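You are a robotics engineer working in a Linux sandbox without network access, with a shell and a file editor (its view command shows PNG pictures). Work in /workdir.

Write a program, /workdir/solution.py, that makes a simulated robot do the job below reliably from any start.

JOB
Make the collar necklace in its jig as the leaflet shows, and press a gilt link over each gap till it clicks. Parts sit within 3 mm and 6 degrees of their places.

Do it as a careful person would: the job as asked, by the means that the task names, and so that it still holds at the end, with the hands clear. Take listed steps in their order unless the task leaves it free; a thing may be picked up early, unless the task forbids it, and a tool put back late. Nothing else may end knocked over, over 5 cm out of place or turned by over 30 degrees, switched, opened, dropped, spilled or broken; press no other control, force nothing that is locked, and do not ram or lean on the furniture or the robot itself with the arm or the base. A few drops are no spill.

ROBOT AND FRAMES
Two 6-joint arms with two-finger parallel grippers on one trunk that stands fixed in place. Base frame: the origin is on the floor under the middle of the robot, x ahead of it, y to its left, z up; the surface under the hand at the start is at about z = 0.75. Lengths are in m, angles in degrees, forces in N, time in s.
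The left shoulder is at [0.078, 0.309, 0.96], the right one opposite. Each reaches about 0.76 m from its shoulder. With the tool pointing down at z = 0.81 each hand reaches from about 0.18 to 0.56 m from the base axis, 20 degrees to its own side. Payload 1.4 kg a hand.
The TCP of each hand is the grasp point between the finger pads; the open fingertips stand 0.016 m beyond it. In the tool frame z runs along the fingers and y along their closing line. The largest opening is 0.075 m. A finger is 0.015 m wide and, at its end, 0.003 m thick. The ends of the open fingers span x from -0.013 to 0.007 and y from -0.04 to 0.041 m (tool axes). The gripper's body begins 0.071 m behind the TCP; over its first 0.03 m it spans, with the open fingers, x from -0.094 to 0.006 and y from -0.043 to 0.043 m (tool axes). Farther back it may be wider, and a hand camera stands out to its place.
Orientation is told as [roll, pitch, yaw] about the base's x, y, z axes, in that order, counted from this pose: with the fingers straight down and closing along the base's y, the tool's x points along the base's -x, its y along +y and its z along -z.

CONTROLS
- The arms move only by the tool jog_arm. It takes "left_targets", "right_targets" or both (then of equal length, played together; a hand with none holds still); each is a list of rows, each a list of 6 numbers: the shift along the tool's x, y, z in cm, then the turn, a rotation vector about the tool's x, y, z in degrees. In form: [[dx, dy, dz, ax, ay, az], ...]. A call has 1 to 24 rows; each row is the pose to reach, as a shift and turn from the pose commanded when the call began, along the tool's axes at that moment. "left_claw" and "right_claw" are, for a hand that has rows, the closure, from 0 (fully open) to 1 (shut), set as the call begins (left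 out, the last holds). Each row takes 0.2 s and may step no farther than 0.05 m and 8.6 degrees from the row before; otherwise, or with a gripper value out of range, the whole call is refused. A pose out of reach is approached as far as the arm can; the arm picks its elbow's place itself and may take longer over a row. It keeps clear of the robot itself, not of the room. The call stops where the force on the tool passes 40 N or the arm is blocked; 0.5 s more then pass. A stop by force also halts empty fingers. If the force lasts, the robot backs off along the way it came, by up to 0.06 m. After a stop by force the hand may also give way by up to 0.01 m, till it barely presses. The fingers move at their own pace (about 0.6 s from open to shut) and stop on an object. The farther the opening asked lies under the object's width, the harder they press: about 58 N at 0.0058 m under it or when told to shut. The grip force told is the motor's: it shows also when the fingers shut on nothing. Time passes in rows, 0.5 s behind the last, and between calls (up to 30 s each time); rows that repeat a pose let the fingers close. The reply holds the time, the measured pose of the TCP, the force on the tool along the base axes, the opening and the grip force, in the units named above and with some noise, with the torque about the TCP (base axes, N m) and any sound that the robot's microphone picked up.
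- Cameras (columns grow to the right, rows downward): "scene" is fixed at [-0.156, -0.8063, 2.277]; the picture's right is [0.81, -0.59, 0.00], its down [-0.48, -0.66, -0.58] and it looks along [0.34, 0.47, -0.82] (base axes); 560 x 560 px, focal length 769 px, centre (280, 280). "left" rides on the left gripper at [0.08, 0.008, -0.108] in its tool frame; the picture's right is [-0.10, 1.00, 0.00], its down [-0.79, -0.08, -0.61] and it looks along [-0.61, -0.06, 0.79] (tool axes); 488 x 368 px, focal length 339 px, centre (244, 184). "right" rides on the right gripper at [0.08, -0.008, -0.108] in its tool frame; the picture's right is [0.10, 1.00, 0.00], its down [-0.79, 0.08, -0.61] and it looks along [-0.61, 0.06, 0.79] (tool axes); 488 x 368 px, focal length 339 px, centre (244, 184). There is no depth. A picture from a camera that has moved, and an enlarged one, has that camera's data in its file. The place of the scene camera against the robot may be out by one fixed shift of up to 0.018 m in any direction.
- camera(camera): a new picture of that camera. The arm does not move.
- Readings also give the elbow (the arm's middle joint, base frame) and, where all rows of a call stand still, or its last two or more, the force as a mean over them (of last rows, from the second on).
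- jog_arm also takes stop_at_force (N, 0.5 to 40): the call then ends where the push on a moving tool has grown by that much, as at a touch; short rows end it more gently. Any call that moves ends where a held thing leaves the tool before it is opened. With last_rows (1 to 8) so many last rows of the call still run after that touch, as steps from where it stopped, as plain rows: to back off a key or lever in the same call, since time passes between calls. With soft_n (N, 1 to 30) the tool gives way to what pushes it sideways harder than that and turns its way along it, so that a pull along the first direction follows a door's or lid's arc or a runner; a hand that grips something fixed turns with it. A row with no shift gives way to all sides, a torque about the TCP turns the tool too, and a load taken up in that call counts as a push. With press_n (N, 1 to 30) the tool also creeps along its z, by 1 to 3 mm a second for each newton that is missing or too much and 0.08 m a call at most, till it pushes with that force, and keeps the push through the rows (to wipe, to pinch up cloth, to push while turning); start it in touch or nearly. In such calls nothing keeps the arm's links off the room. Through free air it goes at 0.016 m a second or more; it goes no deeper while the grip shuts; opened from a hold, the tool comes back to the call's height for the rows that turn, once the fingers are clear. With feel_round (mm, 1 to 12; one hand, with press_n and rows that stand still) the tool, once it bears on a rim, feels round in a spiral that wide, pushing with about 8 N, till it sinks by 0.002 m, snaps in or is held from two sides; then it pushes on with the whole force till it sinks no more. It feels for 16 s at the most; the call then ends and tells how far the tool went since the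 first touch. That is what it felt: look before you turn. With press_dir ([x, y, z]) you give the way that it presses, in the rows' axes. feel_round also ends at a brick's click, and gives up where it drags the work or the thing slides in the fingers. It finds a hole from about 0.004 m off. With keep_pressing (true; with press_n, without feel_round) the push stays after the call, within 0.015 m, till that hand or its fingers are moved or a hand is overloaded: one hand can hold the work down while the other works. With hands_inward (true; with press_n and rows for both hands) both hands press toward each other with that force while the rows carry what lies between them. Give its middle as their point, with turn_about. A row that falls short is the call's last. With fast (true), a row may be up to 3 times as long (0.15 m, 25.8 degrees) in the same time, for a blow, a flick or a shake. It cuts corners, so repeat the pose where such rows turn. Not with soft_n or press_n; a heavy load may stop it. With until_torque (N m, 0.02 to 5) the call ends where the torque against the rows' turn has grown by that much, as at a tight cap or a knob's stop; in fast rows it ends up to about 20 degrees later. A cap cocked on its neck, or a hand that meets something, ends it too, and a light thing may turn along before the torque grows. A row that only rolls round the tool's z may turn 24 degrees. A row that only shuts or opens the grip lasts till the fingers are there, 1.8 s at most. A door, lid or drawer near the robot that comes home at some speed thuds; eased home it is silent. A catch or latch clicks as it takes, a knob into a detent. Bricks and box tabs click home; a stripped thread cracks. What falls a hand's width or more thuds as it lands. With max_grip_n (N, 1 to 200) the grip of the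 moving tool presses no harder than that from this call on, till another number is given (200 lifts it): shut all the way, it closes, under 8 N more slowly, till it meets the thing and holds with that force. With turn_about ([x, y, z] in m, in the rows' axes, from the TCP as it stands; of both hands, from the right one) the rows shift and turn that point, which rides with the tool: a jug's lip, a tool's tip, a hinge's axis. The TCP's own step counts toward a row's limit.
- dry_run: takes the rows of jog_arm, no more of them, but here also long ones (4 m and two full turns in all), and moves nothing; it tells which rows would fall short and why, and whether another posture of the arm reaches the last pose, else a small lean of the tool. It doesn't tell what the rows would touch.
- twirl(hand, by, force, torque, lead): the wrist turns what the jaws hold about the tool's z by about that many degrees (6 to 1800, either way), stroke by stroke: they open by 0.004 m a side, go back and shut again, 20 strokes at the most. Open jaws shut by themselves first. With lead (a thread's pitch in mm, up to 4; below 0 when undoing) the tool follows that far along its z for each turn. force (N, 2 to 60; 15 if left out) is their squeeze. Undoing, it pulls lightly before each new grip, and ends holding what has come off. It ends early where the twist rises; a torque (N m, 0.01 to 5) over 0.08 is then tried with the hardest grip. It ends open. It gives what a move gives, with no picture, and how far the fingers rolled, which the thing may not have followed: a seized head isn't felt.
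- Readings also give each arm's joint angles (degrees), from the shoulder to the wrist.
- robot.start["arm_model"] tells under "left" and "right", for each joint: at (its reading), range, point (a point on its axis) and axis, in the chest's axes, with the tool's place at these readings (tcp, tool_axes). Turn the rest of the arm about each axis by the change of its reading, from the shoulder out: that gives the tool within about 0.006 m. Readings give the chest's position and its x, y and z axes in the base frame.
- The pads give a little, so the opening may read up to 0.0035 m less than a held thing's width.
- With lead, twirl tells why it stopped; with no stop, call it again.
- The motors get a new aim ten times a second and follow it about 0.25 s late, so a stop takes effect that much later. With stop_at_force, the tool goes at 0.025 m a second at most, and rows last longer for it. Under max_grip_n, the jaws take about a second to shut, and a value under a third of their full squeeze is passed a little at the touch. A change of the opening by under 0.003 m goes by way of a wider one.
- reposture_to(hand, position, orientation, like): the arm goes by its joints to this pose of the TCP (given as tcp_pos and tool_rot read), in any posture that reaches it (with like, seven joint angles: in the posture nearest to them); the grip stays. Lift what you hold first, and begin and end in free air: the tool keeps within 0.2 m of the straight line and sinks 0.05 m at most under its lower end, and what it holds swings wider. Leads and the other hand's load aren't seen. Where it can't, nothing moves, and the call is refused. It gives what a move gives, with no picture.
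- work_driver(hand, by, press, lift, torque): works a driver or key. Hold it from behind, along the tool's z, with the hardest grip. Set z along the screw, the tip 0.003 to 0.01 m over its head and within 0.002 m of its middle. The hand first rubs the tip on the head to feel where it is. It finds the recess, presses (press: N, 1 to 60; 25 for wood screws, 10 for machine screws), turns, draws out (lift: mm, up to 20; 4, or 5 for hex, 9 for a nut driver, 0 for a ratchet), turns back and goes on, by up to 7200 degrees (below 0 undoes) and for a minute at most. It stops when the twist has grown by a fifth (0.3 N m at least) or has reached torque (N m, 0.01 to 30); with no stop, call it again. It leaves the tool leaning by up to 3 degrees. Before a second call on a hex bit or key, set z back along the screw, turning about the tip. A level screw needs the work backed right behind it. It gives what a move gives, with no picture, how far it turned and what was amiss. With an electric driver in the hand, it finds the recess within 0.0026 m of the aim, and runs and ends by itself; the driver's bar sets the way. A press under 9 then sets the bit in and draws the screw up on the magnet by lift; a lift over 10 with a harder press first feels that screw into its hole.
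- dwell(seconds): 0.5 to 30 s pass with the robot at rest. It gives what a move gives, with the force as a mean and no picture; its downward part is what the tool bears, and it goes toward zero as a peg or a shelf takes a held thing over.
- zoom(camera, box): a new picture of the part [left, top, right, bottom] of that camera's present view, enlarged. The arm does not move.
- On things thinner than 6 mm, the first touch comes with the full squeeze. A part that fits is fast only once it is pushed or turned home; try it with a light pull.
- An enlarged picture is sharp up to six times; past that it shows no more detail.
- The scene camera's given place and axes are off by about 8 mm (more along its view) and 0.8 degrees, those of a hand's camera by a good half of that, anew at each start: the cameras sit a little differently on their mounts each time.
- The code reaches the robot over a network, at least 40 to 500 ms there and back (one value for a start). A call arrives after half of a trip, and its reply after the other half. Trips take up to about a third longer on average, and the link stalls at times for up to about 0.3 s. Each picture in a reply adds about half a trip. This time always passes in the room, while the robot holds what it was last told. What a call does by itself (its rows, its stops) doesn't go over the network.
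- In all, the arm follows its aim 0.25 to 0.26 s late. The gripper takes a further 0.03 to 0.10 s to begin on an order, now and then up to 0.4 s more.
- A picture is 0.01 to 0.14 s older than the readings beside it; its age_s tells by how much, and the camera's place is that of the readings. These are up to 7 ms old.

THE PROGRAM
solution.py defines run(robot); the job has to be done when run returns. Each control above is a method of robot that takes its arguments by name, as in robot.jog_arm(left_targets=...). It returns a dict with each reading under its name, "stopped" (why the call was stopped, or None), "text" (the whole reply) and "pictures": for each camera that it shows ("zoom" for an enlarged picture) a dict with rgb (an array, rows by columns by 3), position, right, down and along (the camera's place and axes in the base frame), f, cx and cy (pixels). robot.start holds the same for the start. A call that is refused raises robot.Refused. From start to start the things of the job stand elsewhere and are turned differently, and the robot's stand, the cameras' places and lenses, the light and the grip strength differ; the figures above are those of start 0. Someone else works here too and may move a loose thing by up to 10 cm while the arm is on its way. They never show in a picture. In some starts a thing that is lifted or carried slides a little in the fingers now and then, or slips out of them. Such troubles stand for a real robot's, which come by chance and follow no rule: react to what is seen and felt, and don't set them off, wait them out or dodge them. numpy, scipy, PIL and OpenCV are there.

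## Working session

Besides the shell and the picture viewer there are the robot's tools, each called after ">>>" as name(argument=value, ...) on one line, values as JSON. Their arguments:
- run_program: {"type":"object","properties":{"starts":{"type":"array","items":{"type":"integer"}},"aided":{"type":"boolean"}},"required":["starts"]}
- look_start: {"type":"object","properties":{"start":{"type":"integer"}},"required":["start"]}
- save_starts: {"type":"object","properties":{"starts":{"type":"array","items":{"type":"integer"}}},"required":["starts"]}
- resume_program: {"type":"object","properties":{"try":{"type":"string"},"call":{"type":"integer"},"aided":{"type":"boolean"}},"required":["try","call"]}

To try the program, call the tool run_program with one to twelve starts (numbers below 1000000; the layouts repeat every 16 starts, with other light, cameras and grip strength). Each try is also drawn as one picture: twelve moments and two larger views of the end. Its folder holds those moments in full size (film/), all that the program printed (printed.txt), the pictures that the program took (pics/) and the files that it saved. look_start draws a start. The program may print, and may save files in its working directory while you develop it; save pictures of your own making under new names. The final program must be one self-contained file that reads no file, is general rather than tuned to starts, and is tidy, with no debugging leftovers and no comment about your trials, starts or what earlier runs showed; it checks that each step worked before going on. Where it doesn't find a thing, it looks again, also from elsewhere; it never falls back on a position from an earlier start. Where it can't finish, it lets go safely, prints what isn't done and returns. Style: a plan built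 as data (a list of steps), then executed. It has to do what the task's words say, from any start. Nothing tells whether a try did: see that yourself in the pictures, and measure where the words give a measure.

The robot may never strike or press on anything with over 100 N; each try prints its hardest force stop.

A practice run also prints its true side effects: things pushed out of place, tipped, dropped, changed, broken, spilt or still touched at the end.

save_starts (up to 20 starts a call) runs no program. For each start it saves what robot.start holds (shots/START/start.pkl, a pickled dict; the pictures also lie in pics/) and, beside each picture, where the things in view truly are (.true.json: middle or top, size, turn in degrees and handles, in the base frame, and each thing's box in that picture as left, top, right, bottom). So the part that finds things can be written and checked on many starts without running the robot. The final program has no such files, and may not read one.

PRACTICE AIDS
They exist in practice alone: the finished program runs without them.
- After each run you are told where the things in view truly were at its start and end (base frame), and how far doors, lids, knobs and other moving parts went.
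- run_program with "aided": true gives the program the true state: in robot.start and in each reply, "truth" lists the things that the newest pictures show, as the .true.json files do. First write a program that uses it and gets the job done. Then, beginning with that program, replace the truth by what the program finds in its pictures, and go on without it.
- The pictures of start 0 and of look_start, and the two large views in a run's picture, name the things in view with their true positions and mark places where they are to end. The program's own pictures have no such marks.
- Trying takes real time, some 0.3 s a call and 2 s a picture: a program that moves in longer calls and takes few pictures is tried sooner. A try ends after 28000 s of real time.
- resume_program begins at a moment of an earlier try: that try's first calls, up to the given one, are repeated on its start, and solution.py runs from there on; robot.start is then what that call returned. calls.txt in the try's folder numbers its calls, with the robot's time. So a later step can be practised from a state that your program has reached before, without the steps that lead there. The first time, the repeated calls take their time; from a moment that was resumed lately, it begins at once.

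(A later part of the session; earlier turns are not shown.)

```bash
cd /workdir; sed -n 58,92p src/b_vision.py; cat src/c_room.py src/d_arm.py
```

```text
def warmth(rgb):
    """High on the jig's pale wood and low on its rims, with or without a sheen."""
    return (rgb[..., 1] - 0.88 * rgb[..., 2]).clip(0) + 8


def likeness(kind, rgb):
    """How much colours look like those of a kind of thing, from 0 to 1."""
    hue, saturation, value = np.moveaxis(cv2.cvtColor(rgb, cv2.COLOR_RGB2HSV), -1, 0)
    saturation = saturation * value / (value + 8)
    if kind == 'white':
        return ramp(rgb.min(-1), 95, 150) * ramp(saturation, 0.26, 0.14)
    if kind == 'finger':
        return ramp(value, 170, 110) * ramp(rgb[..., 0] - rgb[..., 2], 45, 20)
    if kind == 'link':
        saturation = (rgb[..., 1] - rgb[..., 2]) / (rgb[..., 1] + 8)
    middle, width, pale, full = {
        'red': (5, 14, 0.3, 0.5), 'green': (135, 28, 0.2, 0.4), 'blue': (238, 16, 0.25, 0.45),
        'yellow': (57, 12, 0.28, 0.48), 'link': (50, 17, 0.28, 0.46), 'wood': (35, 20, 0.1, 0.2)}[kind]
    return ramp(abs((hue - middle + 180) % 360 - 180), width + 7, width) * ramp(saturation, pale, full)


def patch_likeness(kind, rgb):
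    """As likeness(), but gilt has to be redder than yellow paint."""
    redness = (rgb[..., 0] - rgb[..., 1]) / (np.ptp(rgb, axis=-1) + 1)
    return likeness(kind, rgb) * (ramp(redness, 0.03, 0.2).clip(0.35) if kind == 'link' else 1)


def surface_likeness(kind, rgb):
    """As likeness(), but gilt may gleam, white may lie in shadow and paint may be paled by a sheen."""
    if kind == 'link':
        gleam = ramp(rgb[..., 1], 150, 190) * ramp(rgb @ [-2, 3, -1], 12, 30) * ramp(rgb @ [1, -1, 0], -15, -3)
        return np.maximum(patch_likeness(kind, rgb), 0.5 * gleam)
    if kind == 'white':
        return np.sqrt(ramp(rgb.min(-1), 45, 220)) * ramp(np.ptp(rgb, axis=-1) / (rgb.max(-1) + 8), 0.26, 0.14)
# --------------------------------------------------------------------------------------- obstacles

class Relief:
    """The height of everything on the table, in cells of a millimetre."""
    CORNER, CELLS = np.array([-0.7, -0.85]), (1150, 1700)

    def __init__(self, heights):
        self.grown = {0: heights}
        self.loose = []  # the places of the parts that a touch would upset

    @classmethod
    def of_bench(cls, robot_place):
        heights = np.full(cls.CELLS, TABLE_Z, np.float32)
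        relief = cls(heights)
        relief.add(rectangle(-0.175, 0.135, -0.37, 0.37), BOARD_Z)
        relief.add(circle(JIG_RADIUS, 60), JIG_Z)
        for quarter in range(4):
            stop = carried(turn(Z, quarter * np.pi / 2), level(rectangle(0.127, 0.135, -0.02, 0.02), 0))
            relief.add(stop[:, :2], RAIL_Z)
        for x, side in itertools.product(SLOT_XS, (-1, 1)):
            relief.add(rectangle(x + side * 0.003, x + side * 0.009, *SLOT_YS), RAIL_Z)
        for bearing in POCKETS:
            rim = cls.cells(widened(pocket_outline(bearing), 3 * MM))
            cv2.polylines(heights, [rim[:, ::-1].copy()], True, JIG_Z + RIM_HEIGHT)
        relief.add(rectangle(0.212, 0.45, -0.85, 0.85), 0.795)  # other people's things lie round the board
        relief.add(rectangle(0.255, 0.45, -0.85, 0.85), 0.86)
        for side, start in ((1, 0.44), (-1, 0.55)):
            relief.add(rectangle(-0.25, 0.45, side * start, side * 0.85), 0.82)
        for x in np.arange(0.137, 0.29, 0.002):  # the leaflet leans back
            relief.add(rectangle(x, 0.3, -0.185, 0.245), 0.765 + (x - 0.137) * 1.7)
        for outline, height in ((rectangle(-0.2, 0.147, -0.47, 0.47), 0.898), (circle(0.13), 1.6),
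                                (circle(0.08) + [0.06, 0.3], 1.1), (circle(0.08) + [0.06, -0.3], 1.1)):
            relief.add(carried(robot_place, level(outline, 0))[:, :2], height)
        return relief

    @classmethod
    def cells(cls, points):
        return ((points[..., :2] - cls.CORNER) / MM).round().clip(0, np.array(cls.CELLS) - 1).astype(np.int32)

    def add(self, outline, height):
        cells = self.cells(outline)
        low, high = cells.min(0), cells.max(0) + 1
        window = self.grown[0][low[X]:high[X], low[Y]:high[Y]]
        block = np.zeros_like(window)
        cv2.fillConvexPoly(block, cv2.convexHull((cells - low)[:, ::-1].copy()), float(height))
        np.maximum(window, block, out=window)

    def with_parts(self, parts, floor=0.0):
        relief = Relief(self.grown[0].clip(floor))
        for part in parts:
            if part.bearing is None:
                relief.loose.append(part.place)
            for solid in part.solids:
                relief.add(solid[:, :2], solid[:, Z].max())
        return relief

    def height(self, points, margin_mm=0):
        """The highest thing within a margin of the points' places."""
        if margin_mm not in self.grown:
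            disc = cv2.getStructuringElement(cv2.MORPH_ELLIPSE, (2 * margin_mm + 1,) * 2)
            self.grown[margin_mm] = cv2.dilate(self.grown[0], disc)
        cells = self.cells(points)
        return self.grown[margin_mm][cells[..., X], cells[..., Y]]

    def gap(self, points, margin_mm=0):
        return points[..., Z] - self.height(points, margin_mm)

    def hides(self, points, eye):
        """Which points cannot be seen from the eye."""
        path = points[:, None] + unit(eye - points)[:, None] * np.arange(1, 40)[:, None] * MM
        return (self.gap(path) < -1.2 * MM).any(1)

    def hides_in_pocket(self, points, eye):
        return self.hides(points, eye) | (points[:, Z] < JIG_Z + 2 * RIM_HEIGHT)


HAND_CORNERS = np.array([(-96, 0, -65), (-5.5, 0, 0), (6, 0, 0), (99, 0, -123)]) * MM  # of its side view


def hand_points(opening):
    """Points on the fingers, the palm and the camera, in the tip's frame."""
    ups = np.array([0, 3, 6, 10, 14, 19, 25, 36, 48, 65, 87]) * MM
    backs, fronts, thicks = (np.interp(ups, FINGER[:, 0], FINGER[:, k]) for k in (1, 2, 3))
    fingers = [(x, side * (opening / 2 + y), -up) for up, back, front, thick in zip(ups, backs, fronts, thicks)
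               for x in np.linspace(back, front, 3) for y in (0, max(thick, 3 * MM)) for side in (-1, 1)]
    camera = [(x, y, -up) for x, up in ((0.06, 0.1), (0.099, 0.123), (0.115, 0.145)) for y in (-0.032, 0, 0.032)]
    return np.array(fingers + camera)


def arm_points(joints):
    """Points round the forearm and the wrist, from the arm's own base."""
    _, fore, pitch, wrist, _, _ = arm_frames(joints)
    ring = level(circle(0.04, 8), 0)
    round_fore = np.vstack([ring + [-0.03, 0, z] for z in (0.12, 0.18, 0.24)])
    round_pitch = np.vstack([ring[:, [0, 2, 1]] + [0, y, 0] for y in (-0.04, 0.04)])
    round_wrist = np.vstack([ring + [0, 0, 0.08], ring + [0, 0, 0.04]]
                            + [ring[:, [2, 0, 1]] + [x, 0, 0] for x in (-0.095, -0.05, 0.035)])
    return np.concatenate([carried(fore, round_fore), carried(pitch, round_pitch), carried(wrist, round_wrist)], -2)


def hand_gap(relief, tips, opening, margin_mm):
    """How far the hand is from touching anything; points far from the tip are granted less."""
    points = hand_points(opening)
    return (relief.gap(carried(tips, points), margin_mm) - 0.035 * norm(points[:, [X, Z]], axis=1)).min(-1)


# ------------------------------------------------------------------------------------------- grasps

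# tip: the hand's pose in the part's frame; width: what the jaws close on; cost: how poor a hold it is.
Grasps = namedtuple('Grasps', 'tip width cost')
PAD_SPOTS = np.array([(0, 3, 0), (3.5, 2, 0.1), (-3, 2, 0.1), (2, 3.5, 0), (4, 1, 1)])  # x and depth in mm, cost


def grasps_across(frame, width, pitches, cost, spots=PAD_SPOTS):
    """Grasps that close along a frame's y at its origin; a negative pitch lowers the camera's side."""
    flip, pitch, spot = grid((0, np.pi), pitches, range(len(spots)))
    across, depth, extra = spots[spot].T
    tips = frame @ turn(Z, flip) @ turn(Y, np.pi + pitch * DEG) @ shift(-across * MM, 0, depth * MM)
    return Grasps(tips, np.full(len(tips), width), cost + extra)


def reaching_to(height, grasps):
    """The grasps, raised or lowered till the fingers end at a height of the part."""
    lowest = carried(grasps.tip, HAND_CORNERS[1:3])[..., Z].min(1)
    return grasps._replace(tip=shift(z=height - lowest) @ grasps.tip)


def between_pegs(grasps):
    """The grasps, shifted along the link till the finger passes midway between its pegs."""
    outline = carried(grasps.tip, along_edges(finger_solids(0)[0][[0, 2, 6, 4]], 0.5 * MM)[0])
    passing = np.ma.masked_where(abs(outline[..., Y]) > 2.5 * MM, outline[..., X])
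    return grasps._replace(tip=shift(-(passing.min(1) + passing.max(1)).filled(0) / 2) @ grasps.tip)


def together(families):
    return Grasps(*(np.concatenate(column) for column in zip(*families)))


def grasps_of(kind):
    shape, pitches = SHAPES[kind], np.arange(-70, 51, 5)
    if kind == 'link':
        round_about, either_side = np.arange(-180, 180, 5), turn(X, [np.pi / 2, -np.pi / 2])
        return together([grasps_across(turn(Z, np.pi / 2), shape.size[X], round_about, 0),
                         grasps_across(np.eye(4), shape.size[Y], round_about[::2], 2),
                         *(between_pegs(grasps_across(side, shape.size[Z], pitches[4:14], 3, PAD_SPOTS[:2]))
                           for side in either_side),
                         *(grasps_across(over_peg, shape.size[Z] + PEG_LENGTH, round_about[::2], 5, PAD_SPOTS[[0, 3]])
                           for over_peg in shift([-PEG_SPAN / 2, PEG_SPAN / 2], 0, -PEG_LENGTH / 2) @ either_side[0])])
    corner = shape.top[shape.top[:, X].argmax()]
    return together([*(reaching_to(z * MM, grasps_across(shift(x * MM), shape.size[Y], pitches, abs(x) / 10 + 2 * z,
                                                         PAD_SPOTS[:1])) for x in (0, -7, 7) for z in (0, 1.5)),
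                     grasps_across(shift(0, corner[Y], MM) @ turn(Z, np.pi / 2), shape.size[X], pitches[::2], 3)])


GRASPS = {kind: grasps_of(kind) for kind in SHAPES}
# Poses of the shut hand with its leading corner just over the middle of a link's back.
TAMPS = together([grasps_across(shift(z=LINK_SIZE[Z] / 2 + 3 * MM) @ turn(Z, yaw * DEG), 0.0, [pitch], -pitch / 5,
                                np.array([(5.5, 0, 0)])) for yaw in range(0, 180, 15) for pitch in range(-45, -4, 5)])


# ------------------------------------------------------------------------------------------ an arm

# How an arm truly stands: its base in the work frame, errors of its joint readings, its give under
# its own weight, and the turn of its camera about the tip.
Errors = namedtuple('Errors', 'base joints sag camera')
ERROR_DOUBT = Errors(spread((300, 300, 12), (1, 1, 10)), np.r_[0.01, [2.5] * 5] * DEG,
                     np.array([0.1, 0.3, 0.3, 0.3, 0.3]) * DEG, np.full(3, 0.5 * DEG))
FRICTION = np.array([0.1, 0.32, 0.12, 0.18, 0.16, 0.18]) * DEG  # how far the joints stop short of their aim
STIFFNESS = np.array([80, 80, 80, 10, 10, 10])  # of the joints, in N m a radian
BACKLASH = 0.13 * DEG  # of the first joint
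ANCHOR = np.array([0.4, 0.3, 0.96])  # where the left hand's place is read truly when it points down


class Arm:
    """Moves one arm by poses in the work frame and takes its camera's pictures."""

    def __init__(self, robot, name, side):
        self.robot, self.name, self.side = robot, name, side
        self.told_base = shift(0.06, 0.3 * side, 0.96)
        self.errors = Errors(*(np.zeros_like(doubt) for doubt in ERROR_DOUBT))
        self.robot_place = None
        self.sightings = []  # of the jig: the posture, the jig's pose in the camera and how firm that is
        self.balance = np.ones(3)
        self.slack = 0.0
        self.clicks = self.pops = 0  # how often a link was heard to go home, and to come out again
        self.joints = self.aim = self.told_joints(self.told_tip(robot.start))
        self.read(robot.start)
        self.whole_view = robot.start['pictures'][name]
        self.mount = self.told_mount = inv(self.told_tip(robot.start)) @ self.told_camera(self.whole_view)

    # -- readings

    def told_tip(self, reply):
        tcp = shift(*reply[self.name + '_tcp_pos'])
        tcp[:3, :3] = Rotation.from_euler('xyz', reply[self.name + '_tool_rot'], degrees=True).as_matrix()
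        return tcp @ turn(Y, np.pi) @ TIP_FROM_TCP

    @staticmethod
    def told_camera(picture):
        pose = shift(*picture['position'])
        pose[:3, :3] = Rotation.from_matrix(np.c_[picture['right'], picture['down'], picture['along']]).as_matrix()
        return pose

    def told_joints(self, tip):
        return arm_joints(inv(self.told_base) @ tip)

    def note_joints(self, joints):
        self.slack = np.clip(self.slack + joints[0] - self.joints[0], -BACKLASH, BACKLASH)
        self.joints = joints

    def read(self, reply):
        self.note_joints(self.told_joints(self.told_tip(reply)))
        self.opening = reply[self.name + '_grip_width']
        self.joint_readings = list(reply[self.name + '_joint angles'])
        heard = reply['text'].partition('heard')[2].split('\n')[0]
        self.clicks += heard.count('snap') + heard.count('click')
        self.pops += heard.count('pop')

    # -- the calibrated model

    @property
    def base(self):
        return nudged(self.told_base, self.errors.base)

    @property
    def posture(self):
        """The joint readings without the backlash."""
        return self.joints - np.eye(6)[0] * self.slack

    @property
    def tip(self):
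        return self.tip_at(self.posture)

    @property
    def camera_mount(self):
        return nudged(np.eye(4), np.r_[0, 0, 0, self.errors.camera]) @ self.mount

    @property
    def anchor(self):
        """Where in the work frame the hand is when it is at the place at which its reading is true."""
        posture = self.told_joints(shift(*ANCHOR * [1, self.side, 1]) @ turn(Y, np.pi) @ TIP_FROM_TCP)
        return (self.tip_at(posture) @ inv(TIP_FROM_TCP))[:2, 3]

    def sag_at(self, joints):
        return np.insert(self.errors.sag * gravity_torques(joints), 0, 0, axis=-1)

    def tip_at(self, joints):
        return self.base @ arm_frames(joints + self.errors.joints + self.sag_at(joints))[-1]

    def joints_for(self, tips):
        joints = arm_joints(inv(self.base) @ tips, JOINT_LOW[2] + self.errors.joints[2]) - self.errors.joints
        return joints - self.sag_at(joints)

    def ease(self, tips):
        """How far the joints, as read and in truth, stay from their limits; below zero a pose is out of reach."""
        joints = arm_joints(inv(self.base) @ tips)[None] - self.errors.joints
        if self.robot_place is not None:
            joints = np.array([joints[0], arm_joints(inv(self.robot_place @ self.told_base) @ tips)])
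        margins = np.minimum(joints - JOINT_LOW, JOINT_HIGH - joints).min(-1)
        inward = INWARD_SWING + self.side * joints[..., 0]
        bent = 2 * DEG + 0.35 * (joints[..., 2] - JOINT_LOW[2])
        return np.min([margins, inward, bent], axis=(0, 1))

    def trunk_gap(self, tips, opening):
        """How far the hand is from where the robot will not let it go."""
        hand = carried(self.told_base @ arm_frames(self.joints_for(tips))[-1], hand_points(opening))
        from_beam = norm((abs(hand - BEAM_MIDDLE) - BEAM_SIZE / 2).clip(0), axis=-1) - 0.012
        from_shoulder = norm(hand[..., :2] - self.told_base[:2, 3], axis=-1) - 0.045
        return np.minimum(from_beam, from_shoulder).min(-1)

    def body_gap(self, relief, tips, opening):
        """How far the arm is from the things on the table, or the hand from the trunk."""
        forearm = carried(self.base, arm_points(arm_joints(inv(self.base) @ tips)))
        return np.minimum(self.trunk_gap(tips, opening), relief.gap(forearm, 4).min(-1))

    def lifted(self, tip, lift):
        """A pose shifted by the vector lift, and on ahead if that brings the hand too near the trunk."""
        tip = shift(*lift) @ tip
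        return shift(max(8 * MM - self.trunk_gap(tip, max(self.opening, 0.04)), 0)) @ tip

    def note_sighting(self, shot, fit):
        """Keeps a fit of the jig for the calibration, if it is a good one; tells whether it is."""
        good = fit.matched > max(50, 0.5 * fit.in_sight)
        if good:
            self.sightings.append((shot.posture, inv(shot.pose) @ fit.pose, fit.stiffness))
        return good

    def calibrate(self):
        """Fits the arm's errors to its sightings, discounting those that disagree with the rest."""
        postures, seen, firmness = (np.array(column) for column in zip(*self.sightings))
        doubt = np.concatenate(ERROR_DOUBT)
        weights = np.linalg.cholesky(inv(inv(firmness) + np.diag(spread(0.3, 0.06) ** 2)))

        def misfits(scaled):
            self.errors = Errors(*np.split(scaled * doubt, np.cumsum([len(d) for d in ERROR_DOUBT])[:-1]))
            return np.einsum('si,sij->sj', motion_between(JIG, self.tip_at(postures) @ self.camera_mount @ seen), weights)

        best, trust = np.concatenate(self.errors) / doubt, 1
        for _ in range(5):
            best = least_squares(lambda scaled: np.append(trust * misfits(scaled), scaled), best, max_nfev=10).x
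            sizes = norm(misfits(best), axis=1, keepdims=True)
            trust = 1 / (1 + (sizes / max(2 * np.median(sizes), 3)) ** 2)

    # -- motion

    def play(self, postures, opening=None, **options):
        """Runs through a list of postures; tells whether the robot let it run to the end."""
        if opening is not None:
            options[self.name + '_claw'] = float(np.clip(1 - opening / WIDEST, 0, 1))
        for first in range(0, len(postures), 24):
            chunk = np.array([self.aim, *postures[first:first + 24]])
            tcps = arm_frames(chunk)[-1] @ inv(TIP_FROM_TCP)
            rows = motion_between(np.eye(4), inv(tcps[0]) @ tcps[1:]) / spread(10, 1)
            reply = self.robot.jog_arm(**{self.name + '_targets': rows.tolist()}, **options)
            self.read(reply)
            note(reply, self)
            if reply['stopped'] or 'commanded pose is now' in reply['text']:
                self.aim = self.joints
                return False
            self.aim = chunk[-1]
            if 'out of reach' in reply['text'] or abs(self.aim - self.joints).max() > 9 * DEG:
                self.take_up_aim()
                return False
        return True

    def take_up_aim(self):
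        """Makes the arm's present pose its commanded one, which drifts in the course of many relative moves."""
        self.aim = self.joints
        tcp = self.told_base @ arm_frames(self.aim)[-1] @ inv(TIP_FROM_TCP) @ turn(Y, np.pi)
        angles = Rotation.from_matrix(tcp[:3, :3]).as_euler('xyz', degrees=True)
        with contextlib.suppress(self.robot.Refused):
            self.read(self.robot.reposture_to(hand=self.name, position=tcp[:3, 3].tolist(), orientation=angles.tolist(),
                                              like=self.joint_readings))

    def sweep(self, path, pace=1.0, opening=None):
        """Follows a finely divided path of postures, starting and ending gently."""
        tips = arm_frames(path)[-1]
        steps = motion_between(tips[:-1], tips[1:])
        effort = np.maximum(norm(steps[:, :3], axis=1) / 0.044, norm(steps[:, 3:], axis=1) / (7.8 * DEG))
        progress = np.r_[0, np.cumsum(np.maximum(effort, abs(np.diff(path, axis=0)).max(1) / (12 * DEG)))]
        rows = np.arange(int(progress[-1] / pace) + 3)
        marks = np.cumsum(np.minimum(np.minimum(rows, rows[::-1]) + 1, 3))
        postures = np.array([np.interp(marks / marks[-1] * progress[-1], progress, q) for q in path.T]).T
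        if not self.play([*postures, postures[-1]], opening):
            raise Setback(f'the {self.name} arm was stopped on its way')

    def travel(self, goal, relief, opening=None, load=None):
        """Goes to a posture by the smallest detour that clears everything; load: points of a held part."""
        sunk = -hand_gap(relief, self.tip, self.opening, 4)
        if sunk > 0:
            self.rise(min(sunk + 0.01, 0.05))
        part = np.linspace(0, 1, 61)[:, None]
        hump = np.minimum(5 * np.minimum(part, 1 - part), 1)
        openings = {self.opening, self.opening if opening is None else opening}
        best, best_path = -np.inf, None
        for lift, fold in itertools.product((0, 2, 4, 7, 11, 16, 24, 35), (0, 0.8, -0.6)):
            path = self.aim + (goal - self.aim) * part + hump * lift * DEG * np.array([0, -1, fold, 0, 0, 0])
            tips = self.tip_at(path)
            gaps = [self.body_gap(relief, tips, max(openings))] + [hand_gap(relief, tips, o, 4) for o in openings]
            if load is not None:
                gaps.append(relief.gap(carried(tips, load), 4).min(-1))
            gap = np.min(gaps, axis=0)
            from_ends = [norm(tips[:, :3, 3] - tips[end, :3, 3], axis=1) for end in (0, -1)]
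            wanted = np.minimum(gap[0] + 0.1 * from_ends[0], gap[-1] + 0.1 * from_ends[1]).clip(None, 0.018)
            spare = (gap - wanted).min()
            if spare > best:
                best, best_path = spare, path
            if spare > -2 * MM:
                break
        self.sweep(best_path, 1.0 if load is None else 0.8, opening)

    def slide(self, tip, step=5 * MM, opening=None, bias=0.0):
        """Goes straight to a pose, aiming past it by the joints' friction; tells whether it ran freely."""
        start = self.tip
        motion = motion_between(start, tip)
        count = max(2, int(np.ceil(max(norm(motion[:3]) / step, norm(motion[3:]) / (4 * DEG)))))
        postures = self.joints_for(np.array([nudged(start, motion * (k + 1) / count) for k in range(count)]))
        way = ((postures - self.posture) / (0.1 * DEG)).clip(-1, 1)
        postures[:, 0] += way[:, 0] * BACKLASH + (1 - abs(way[:, 0])) * self.slack
        return self.play(postures + way * FRICTION + bias, opening)

    def settle(self, tip, level_mm=0.7, height_mm=1.0, tries=8):
        """Corrects the hand's place until it is within the tolerances; tells whether it got there."""
        bias = np.zeros(6)
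        for attempt in range(tries + 1):
            miss = (tip[:3, 3] - self.tip[:3, 3]) / MM
            if norm(miss[:2]) < level_mm and abs(miss[Z]) < height_mm:
                return True
            if attempt == tries or not self.slide(tip, bias=bias):
                return False
            bias += (0.35 * (self.joints_for(tip) - self.posture)).clip(-0.1 * DEG, 0.1 * DEG)

    def wiggle_down(self, tip, sway):
        """Lowers the hand to a pose while it swings to and fro by the vector sway, and a little across that."""
        part = np.linspace(0, 1, 25)[1:, None]
        swing = np.sin(6 * np.pi * part) * sway + 0.3 * np.cos(6 * np.pi * part) * np.cross(sway, UP)
        offsets = swing * np.interp(part, (0, 0.1, 0.7, 0.95), (0, 1, 1, 0)) + (1 - part) * UP * (self.tip - tip)[Z, 3]
        postures = self.joints_for(shift(*offsets.T) @ tip)
        way = (np.diff(postures, axis=0, prepend=[self.posture]) / (0.1 * DEG)).clip(-1, 1)
        self.play(postures + way * (FRICTION + np.eye(6)[0] * BACKLASH))

    def rise(self, height):
        goal = self.lifted(self.tip, height * UP)
        if not (self.slide(goal, 6 * MM) or self.slide(goal, 6 * MM)):
            raise Setback(f'the {self.name} hand cannot be lifted')

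    def push(self, tip, forces):
        """Aims so far off a pose that the soft arm, held there, pushes with each of the forces in turn."""
        posture = self.joints_for(tip)
        levers = (self.tip_at(posture + MM * np.eye(6)) - self.tip_at(posture))[:, :3, 3] / MM
        self.play(posture + np.array(forces) @ levers.T / STIFFNESS)
        note('push', mm(motion_between(tip, self.tip)))

    def ease_off(self):
        """Takes back a push slowly, so that the arm does not spring up."""
        self.play(self.joints + np.outer(np.linspace(0.92, 0, 9) ** 2, self.aim - self.joints))

    def set_jaws(self, opening, **options):
        self.play([self.joints] * 3, opening, **options)

    # -- pictures

    def shoot(self, point=None, width=0.1):
        """A picture: the whole view, or enlarged to so many metres round a point."""
        if point is None:
            reply = self.robot.camera(camera=self.name)
        else:
            whole = self.whole_view
            seen = carried(inv(self.tip @ self.camera_mount), point[None])[0]
            size = np.array(whole['rgb'].shape[1::-1])
            half = size / 2 * np.clip(width * whole['f'] / seen[Z] / size[0], 0.2, 0.95)
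            middle = np.clip(seen[:2] / seen[Z] * whole['f'] + [whole['cx'], whole['cy']], half, size - half)
            reply = self.robot.zoom(camera=self.name, box=[int(v) for v in np.r_[middle - half, middle + half]])
        picture, = reply['pictures'].values()
        self.note_joints(self.told_joints(self.told_camera(picture) @ inv(self.told_mount)))
        return Shot(picture, self.posture, self.tip, self.camera_mount, self.opening, self.balance)

    def viewpoints(self, point, relief, distances, slants, rolls=(0,), above=0.3, room=0.02):
        """Free poses that show a point beyond the fingertips, with the direction from it to the camera."""
        bearing, slant, roll, distance = grid(np.arange(-180, 180, 15), slants, rolls, distances)
        cameras = (shift(*point) @ turn(Z, (bearing + 90) * DEG) @ turn(X, np.pi - slant * DEG)
                   @ turn(Z, roll * DEG) @ shift(z=-distance) @ turn(X, -above))
        tips = cameras @ inv(self.camera_mount)
        tips = tips[self.ease(tips) > 2 * DEG]
        gaps = [self.body_gap(relief, tips, WIDEST)] + [hand_gap(relief, tips, o, 4) for o in (0, WIDEST)]
        tips = tips[np.min(gaps, axis=0) > room]
        return tips, (tips @ self.camera_mount)[:, :3, 3] - point
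```

```bash
cd /workdir; cat src/e_bench.py src/f_plan.py
```

```text
# ------------------------------------------------------------------------- getting to know the bench

class Part:
    """A plaque or link that has been found; bearing is that of its seat, once it sits there."""

    def __init__(self, kind, pose, bearing=None):
        self.kind, self.pose, self.bearing = kind, pose, bearing

    @property
    def place(self):
        return self.pose[:3, 3]

    @property
    def bottom(self):
        return np.vstack(self.solids)[:, Z].min()

    @property
    def solids(self):
        return [carried(self.pose, solid) for solid in SHAPES[self.kind].solids]

    def covers(self, point):
        outline = cv2.convexHull(np.float32(self.solids[0][:, :2] / MM))
        return cv2.pointPolygonTest(outline, tuple(point[:2] / MM), True) > -6


KIT = Counter(step.kind for step in PLAN if step.kind)
OVERLOOKS = [[(-0.08, -0.2), (0.08, -0.24), (0.08, -0.38), (-0.08, -0.36), (-0.07, 0.2), (0.06, 0.3), (-0.07, 0.36)],
             [(0, 0.45), (0.15, 0.3), (0.05, 0.15), (-0.15, 0), (0.03, 0), (0.15, -0.25), (0, -0.48)]]
ROOM_TINT, WOOD_TINT = (1.045, 1, 0.87), (1.11, 1, 0.77)  # what each camera's colours are balanced to
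LEAFLET = np.array([(x, y, z) for x, z in ((0.137, 0.76), (0.29, 1.02)) for y in (-0.185, 0.245)])


class Bench:
    """Both arms, what is known of the things on the table, and the ways to find out more."""

    def __init__(self, robot):
        self.left, self.right = self.arms = Arm(robot, 'left', 1), Arm(robot, 'right', -1)
        self.parts = []
        self.hints = []  # places where a part has gone missing
        self.unfound = KIT  # what the last survey has left missing
        self.active = None
        self.ground = None

    def relief(self, without=None):
        return self.ground.with_parts(part for part in self.parts if part is not without)

    def airspace(self):
        """The relief, raised to the height of any part that has not been found."""
        return self.ground.with_parts(self.parts, floor=BOARD_Z + 0.02)

    def park(self, arm):
        """Takes an arm up and out to its own side."""
        rest = np.array([60 * arm.side, -8, 108, 76, 0, 0]) * DEG
        if self.ground is None:
            arm.sweep(np.linspace(arm.aim, rest, 40))
        else:
            arm.travel(rest, self.airspace())

    def take_turn(self, arm):
        if self.active not in (None, arm):
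            self.park(self.active)
        self.active = arm

    def calibrate(self):
        for arm in self.arms:
            self.park(arm)
        for arm in self.arms:
            self.take_turn(arm)
            if not arm.sightings:
                self.first_sighting(arm)
            tried = [posture for posture, _, _ in arm.sightings]
            while (len(arm.sightings) < 11 or arm.mount is arm.told_mount) and len(tried) < 24:
                arm.calibrate()
                self.ground = Relief.of_bench(arm.base @ inv(arm.told_base))
                if len(arm.sightings) >= 4 and arm.mount is arm.told_mount:
                    self.find_fingers(arm)
                room = 0.06 if arm.mount is arm.told_mount else 0.03
                tips, _ = arm.viewpoints(JIG[:3, 3], self.ground, (0.22, 0.28, 0.35, 0.43), (5, 20, 35, 45, 55),
                                         (-30, 0, 30), 0.25, room)
                postures = arm.joints_for(tips)
                novelty = norm((postures[:, None] - tried) * [2.5, 1.5, 1, 1, 1, 0.6], axis=2).min(1)
                tried.append(postures[novelty.argmax()])
                arm.travel(tried[-1], self.ground)
                shot = arm.shoot()
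                arm.note_sighting(shot, search_jig(shot, JIG, 0.06, np.arange(-10, 11, 5) * DEG))
            if len(arm.sightings) < 7 or arm.mount is arm.told_mount:
                raise Setback(f'the {arm.name} camera does not show the jig and the fingers well enough')
            arm.calibrate()
            note(arm.name, mm(arm.errors.base), arm.errors.joints / DEG, np.std([mm(motion_between(JIG, arm.tip_at(q) @ arm.camera_mount @ K)) for q, K, _ in arm.sightings], 0))
        left, right = self.left.anchor, self.right.anchor
        place = shift(*(left + right) / 2) @ turn(Z, -np.arctan2(*left - right)) @ shift(-ANCHOR[X])
        self.left.robot_place = self.right.robot_place = place
        self.ground = Relief.of_bench(place)
        note('place', mm(motion_between(np.eye(4), place)))

    def first_sighting(self, arm):
        """Looks for the jig from high above the table ahead, and takes the colour balance from its wood."""
        for x, y in ((0.43, 0), (0.5, -0.08), (0.35, 0.08), (0.5, 0.15), (0.35, -0.15)):
            point = np.array([x, y, JIG_Z])
            tips, _ = arm.viewpoints(point, Relief(np.zeros(Relief.CELLS, np.float32)), (0.42, 0.46), (35, 42, 50),
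                                     above=0.2)
            postures = arm.joints_for(tips)
            arm.sweep(np.linspace(arm.aim, postures[arm.ease(tips).argmax()], 40), opening=0.0)
            shot = arm.shoot()
            average = shot.rgb[shot.free > 0].mean(0)
            arm.balance = arm.balance * ROOM_TINT * np.clip(average[1], 105, 145) / average
            shot = arm.shoot()
            fit = search_jig(shot, shift(*point), 0.16, np.arange(-20, 20, 5) * DEG)
            turned = [refine(fit.pose @ turn(Z, k * 40 * DEG), spread(5, 2), [shot], rim_edges, (1.5,))
                      for k in (0, 1, -1)]
            fit = max(turned, key=lambda f: f.matched - 0.5 * f.in_sight + 4 * (f is turned[0]))
            if arm.note_sighting(shot, fit):
                wood = sample(shot.rgb, shot.project(carried(fit.pose, level(circle(0.08, 99), 0)))[None])
                colour = np.median(wood[likeness('wood', wood) > 0.5], axis=0)
                arm.balance = arm.balance * WOOD_TINT * colour[1] / colour
                arm.errors = arm.errors._replace(base=motion_between(arm.told_base, JIG @ inv(fit.pose) @ arm.told_base))
                return
        raise Setback(f'the {arm.name} camera does not find the jig')

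    def find_fingers(self, arm):
        """Measures where the fingertips are in the camera, against the bright wood of the jig."""
        tips, views = arm.viewpoints(JIG[:3, 3], self.ground, (0.2, 0.22, 0.25, 0.3), (20, 30, 40, 50, 60),
                                     above=0.08, room=0.025)
        cost = norm(views, axis=1) / unit(views)[:, Z] ** 0.5
        arm.travel(arm.joints_for(tips[cost.argmin()]), self.ground)
        shots = []
        for opening in (0.06, 0.04, 0.02):
            arm.set_jaws(opening)
            shot = arm.shoot(carried(arm.tip, np.array([[0, 0, -0.01]]))[0], 0.11)
            shot.pose, shot.free = arm.told_mount, np.ones_like(shot.free)
            shots.append(shot)

        def find_edges(shot, pose, reach):
            fingers = Shape(finger_solids(shot.opening, 1), None, None)
            return outline_edges(shot, pose, reach, 'finger', fingers, lambda p, _: p[:, Z] < pose[Z, 3] - 0.016)

        fit = refine(np.eye(4), spread(10, 0.01), shots, find_edges, (12, 8, 6, 4, 2, 1.5, 1, 0.6))
        if fit.matched > 0.6 * fit.in_sight:
            arm.mount = inv(fit.pose) @ arm.told_mount
        arm.set_jaws(0.0)

    # -- finding the parts

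    def arm_near(self, point):
        """The arm that is best placed to look at a point, with the other one out of its way."""
        arm = min(self.arms, key=lambda a: norm((point - a.base[:3, 3])[:2]) - 0.1 * (a is self.active))
        self.take_turn(arm)
        return arm

    def go_look(self, arm, point, distances, slant, unlike=None):
        """Brings the camera to look at a point at about a slant, if asked from another side than an earlier shot."""
        airspace = self.airspace()
        tips, views = arm.viewpoints(point, airspace, distances, (5, 15, 30, 45, 55), (-40, 0, 40), room=0.012)
        if not len(tips):
            raise Setback(f'the {arm.name} camera cannot be brought to look there')
        postures = arm.joints_for(tips)
        cost = abs(np.arccos(unit(views)[:, Z]) / DEG - slant) / 15 + 15 * norm(views, axis=1)
        cost += 0.5 * norm(postures - arm.aim, axis=1) + 0.3 * abs(postures[:, 4:]).sum(1)
        cost += 2 * ramp(arm.ease(tips), 10 * DEG, 2 * DEG)
        cost += 5 * self.relief().hides(np.tile(point + [0, 0, 0.012], (len(views), 1)), point + views)
        if unlike is not None:
            cost += 6 * ramp(unit(views) @ unit(unlike.eye - point), 0.75, 1)
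        arm.travel(postures[cost.argmin()], airspace, opening=0.0)

    def close_ups(self, point, width=0.14):
        """Two enlarged pictures of a place, from different sides."""
        arm, shots = self.arm_near(point), []
        for slant in (15, 45):
            self.go_look(arm, point, (0.2, 0.24, 0.28, 0.34), slant, *shots)
            shots.append(arm.shoot(point, width))
        return shots

    def forget(self, part):
        self.parts.remove(part)
        self.hints.append(part.place[:2])

    def discount_known(self, shots):
        """Forgets the loose parts that are no longer in their places, and blanks the known ones in the shots."""
        for part in list(self.parts):
            shares = [colour_share(part.kind, part.pose, shot, self.ground.hides) for shot in shots]
            if part.bearing is None and max((s for s in shares if s is not None), default=1) < 0.3:
                note('gone', part.kind, part.pose[:3, 3] / MM, shares)
                self.forget(part)
        self.blank_known(shots)

    def blank_known(self, shots):
        """Seated parts stay in view unless their like is sought, since something may have fallen on them."""
        for shot, part in itertools.product(shots, self.parts):
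            if part.bearing is None or part.kind in self.missing():
                shot.blank(*part.solids)

    def examine(self, kind, point):
        """Looks closely for a part near a point, and adds it to the known ones."""
        shots = self.close_ups(point)
        self.discount_known(shots)
        relief = self.relief()
        spot = np.r_[point[:2], np.percentile(relief.height(point + level(circle(0.012), 0)), 30)]
        fit = recognise(kind, spot, shots, relief)
        note('examine', kind, (point / MM).round(), versus(kind, fit))
        if fit.share > 0.58 and fit.matched > 62:
            self.parts.append(Part(kind, fit.pose))

    def missing(self):
        return KIT - Counter(part.kind for part in self.parts)

    def search(self, places):
        """Looks over some places from high up, then closely at whatever may be a missing part."""
        shots = []
        for point in level(np.array(places), BOARD_Z):
            arm = self.arm_near(point)
            with contextlib.suppress(Setback):
                self.go_look(arm, point, (0.38, 0.44), 15)
            shots.append(arm.shoot())
            shots[-1].blank(LEAFLET)
        self.discount_known(shots)
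        for kind in (*PAINTS, 'white', 'link'):
            leads = likely_spots(kind, shots, self.ground, self.hints) if self.missing()[kind] else []
            leads = [lead for lead in leads if not any(part.covers(lead) for part in self.parts if part.bearing is None)]
            del leads[self.missing()[kind] + 3:]
            while best := range(min(self.missing()[kind], len(leads))):
                with contextlib.suppress(Setback):
                    self.examine(kind, leads.pop(min(best, key=lambda i: norm(leads[i] - self.active.tip[:3, 3]))))
            self.blank_known(shots)
        self.unfound = self.unfound & self.missing()

    def survey(self):
        """Checks that the known parts are still in their places, and finds the others."""
        for places in OVERLOOKS * 2:
            self.search(places)
            if not self.missing():
                break
        self.unfound = self.missing()


# ------------------------------------------------------------------------------------ choosing moves

# One pick and place: grasp is an index into GRASPS, spare what the jaws open beyond the part's
# width, and goal where the part is let go: its seat if final, else a place to take it anew from.
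# With a skew the hand comes at the part askew, and its closing jaws turn the part by that angle.
Move = namedtuple('Move', 'cost part arm grasp spare goal final skew', defaults=(0.0,))
SPARES = (14 * MM, 8 * MM)
RELEASE_SPARE = 6 * MM
HOVER = 0.032
REGRASP_COST = 6


def access_costs(arm, grasps, poses, relief, spare):
    """For each pose of a part and each grasp: how awkward the hand's place is; inf if it cannot be there."""
    costs = np.full((len(poses), len(grasps.tip)), np.inf, np.float32)
    upward = np.einsum('pi,gij->pgj', poses[:, Z, :3], grasps.tip[:, :3, :3])
    downward = (upward[..., Z] < -0.5) & (abs(upward[..., Y]) < 0.65)
    for width in np.unique(grasps.width):
        open_above = abs(poses[:, Z, X, None]) < (0.3 if width == LINK_SIZE[Z] else np.inf)  # between the pegs
        pose, grasp = np.nonzero(downward & open_above & (grasps.width == width))
        tips = poses[pose] @ grasps.tip[grasp]
        keep = relief.gap(carried(tips, HAND_CORNERS + [0, width / 2, 0])).min(1) > 0
        keep[keep] = arm.ease(tips[keep]) > 3 * DEG
        pose, grasp, tips = pose[keep], grasp[keep], tips[keep]
        low_and_high = shift(z=[[0], [HOVER]]) @ tips
        ease = arm.ease(low_and_high).min(0)
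        tight, loose = (np.minimum(*(hand_gap(relief, tips, width + s, margin) for s in (0, spare))) for margin in (1, 4))
        room = arm.body_gap(relief, low_and_high, width + spare)
        cost = ramp(tight, 2 * MM, 0) + 1.5 * ramp(loose, 0, -2 * MM) + 1.5 * ramp(ease, 15 * DEG, 3 * DEG)
        cost += 25 * ramp(tight, 0.5 * MM, -MM) + 25 * ramp(room, 0.012, 0).mean(0) + grasps.cost[grasp] / 2
        costs[pose, grasp] = np.where((tight > -MM) & (room[0] > 2 * MM) & (ease > 3 * DEG), cost, np.inf)
    return costs


def seating_costs(arm, kind, seats, relief):
    """As access_costs(); a link is best held with its pegs in view, a plaque with no finger beside a neighbour."""
    tips = GRASPS[kind].tip
    lean = np.arcsin(tips[:, Z, X].clip(-1, 1)) / DEG + (22 if kind == 'link' else 5)
    crowding = 0 if kind == 'link' else 8 * abs(tips[:, X, Y])
    return access_costs(arm, GRASPS[kind], seats, relief, RELEASE_SPARE) + (lean / 20) ** 2 + crowding


def thinned(poses, distance):
    kept = []
    for pose in poses:
        if all(norm(pose[:2, 3] - other[:2, 3]) > distance for other in kept):
            kept.append(pose)
    return np.array(kept).reshape(-1, 4, 4)


def stopovers(part, relief):
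    """Ways to put a part down on a free place: the poses it rests in, and those to let it go in, with their risks."""
    kind, upended = part.kind, abs(part.pose[Z, X]) > 0.5
    x, y = grid((-0.135, -0.1, -0.07, 0, 0.07), np.outer(np.arange(0.11, 0.34, 0.025), (1, -1)).ravel())
    places = np.r_[JIG[None][:kind != 'link'], shift(x, y, BOARD_Z)]
    room = 28 if kind == 'link' else 42

    def crowding(poses):
        distances = norm(poses[:, None, :3, 3] - np.reshape(relief.loose, (-1, 3)), axis=2).min(1, initial=1)
        return 4 * ramp(distances / MM, room + 35, room + 10)

    places = places[relief.gap(places[:, :3, 3], room) > -MM]
    places = thinned(places[np.argsort(crowding(places) > 1, kind='stable')], 0.09)
    places = (places[:, None] @ turn(Z, np.arange(0, 360, 30) * DEG)).reshape(-1, 4, 4)
    faces = {90: (0, 12, 22), -90: (0, -12, -22), 180: (0,)} if kind == 'link' else {0: (0, -10, 10, -20, 20)}
    for roll, leans in faces.items():
        ways = [(lying(kind, roll + lean), (lean / 15) ** 2) for lean in leans]
        if upended:  # it is left to fall over; from its pegs it falls on to a side
            ways += [(lying(kind, start, rise), 3 if start == roll else 6) for start in {roll, 0} for rise in (-45, 45)]
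        yield places @ lying(kind, roll), [(places @ way, risk + crowding(places)) for way, risk in ways]
    if kind == 'link':
        slots = shift(*grid(SLOT_XS, np.arange(SLOT_YS[0] + 0.02, SLOT_YS[1] - 0.019, 0.01)), RAIL_Z)
        ends = carried(slots, np.array([(0, -0.012, 0), (0, 0.012, 0)]))
        slots = thinned(slots[relief.gap(ends, 16).min(1) > -MM], 0.055)
        slots = (slots[:, None] @ shift(z=LINK_SIZE[Z] / 2) @ turn(Z, [np.pi / 2, -np.pi / 2])).reshape(-1, 4, 4)
        yield slots, [(slots @ shift(z=-6 * MM) @ turn(X, lean * DEG) @ shift(z=9 * MM), (lean / 16) ** 2 + crowding(slots))
                      for lean in range(-30, 31, 10)]


def direct_move(arms, part, seat, relief, penalties):
    """The cheapest way to take a part straight to its seat; also the costs of its two halves for each arm and grasp."""
    seats = seat @ turn(Z, [0, np.pi] if part.kind == 'link' else [0])
    picks = np.array([[access_costs(arm, GRASPS[part.kind], part.pose[None], relief, spare)[0] + rank for arm in arms]
                      for rank, spare in enumerate(SPARES)]) + penalties
    puts = np.array([seating_costs(arm, part.kind, seats, relief) for arm in arms]).swapaxes(0, 1)
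    return cheapest_move(arms, part, picks, puts, seats, True), picks, puts.min(0)


def cheapest_move(arms, part, picks, puts, goals, final):
    total = picks.min(0) + puts.min(0)
    arm, grasp = np.unravel_index(total.argmin(), total.shape)
    return Move(total.min(), part, arms[arm], grasp, SPARES[picks[:, arm, grasp].argmin()],
                goals[puts[:, arm, grasp].argmin()], final)


def next_move(arms, part, seat, relief, penalties):
    """The first move of the cheapest way to a part's seat, with up to four stopovers."""
    direct, picks, onward = direct_move(arms, part, seat, relief, penalties)
    if direct.cost < REGRASP_COST:
        return direct

    def costs(poses, spare):
        return np.stack([access_costs(arm, GRASPS[part.kind], poses, relief, spare) for arm in arms], 1)

    goals, puts, retakes = [], [], []
    for rests, releases in stopovers(part, relief):
        retake = costs(rests, SPARES[0])
        for poses, risk in releases:
            goals.append(poses)
            puts.append(costs(poses, RELEASE_SPARE) + risk[:, None, None] + REGRASP_COST)
            retakes.append(retake)
    goals, puts, retakes = (np.concatenate(column) for column in (goals, puts, retakes))
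    if not len(goals):
        return direct
    for _ in range(4):
        by_stopover = puts + (retakes + onward).min((1, 2), keepdims=True)
        onward = np.minimum(onward, by_stopover.min(0))
    return min(direct, cheapest_move(arms, part, picks, by_stopover, goals, False), key=lambda move: move.cost)
```

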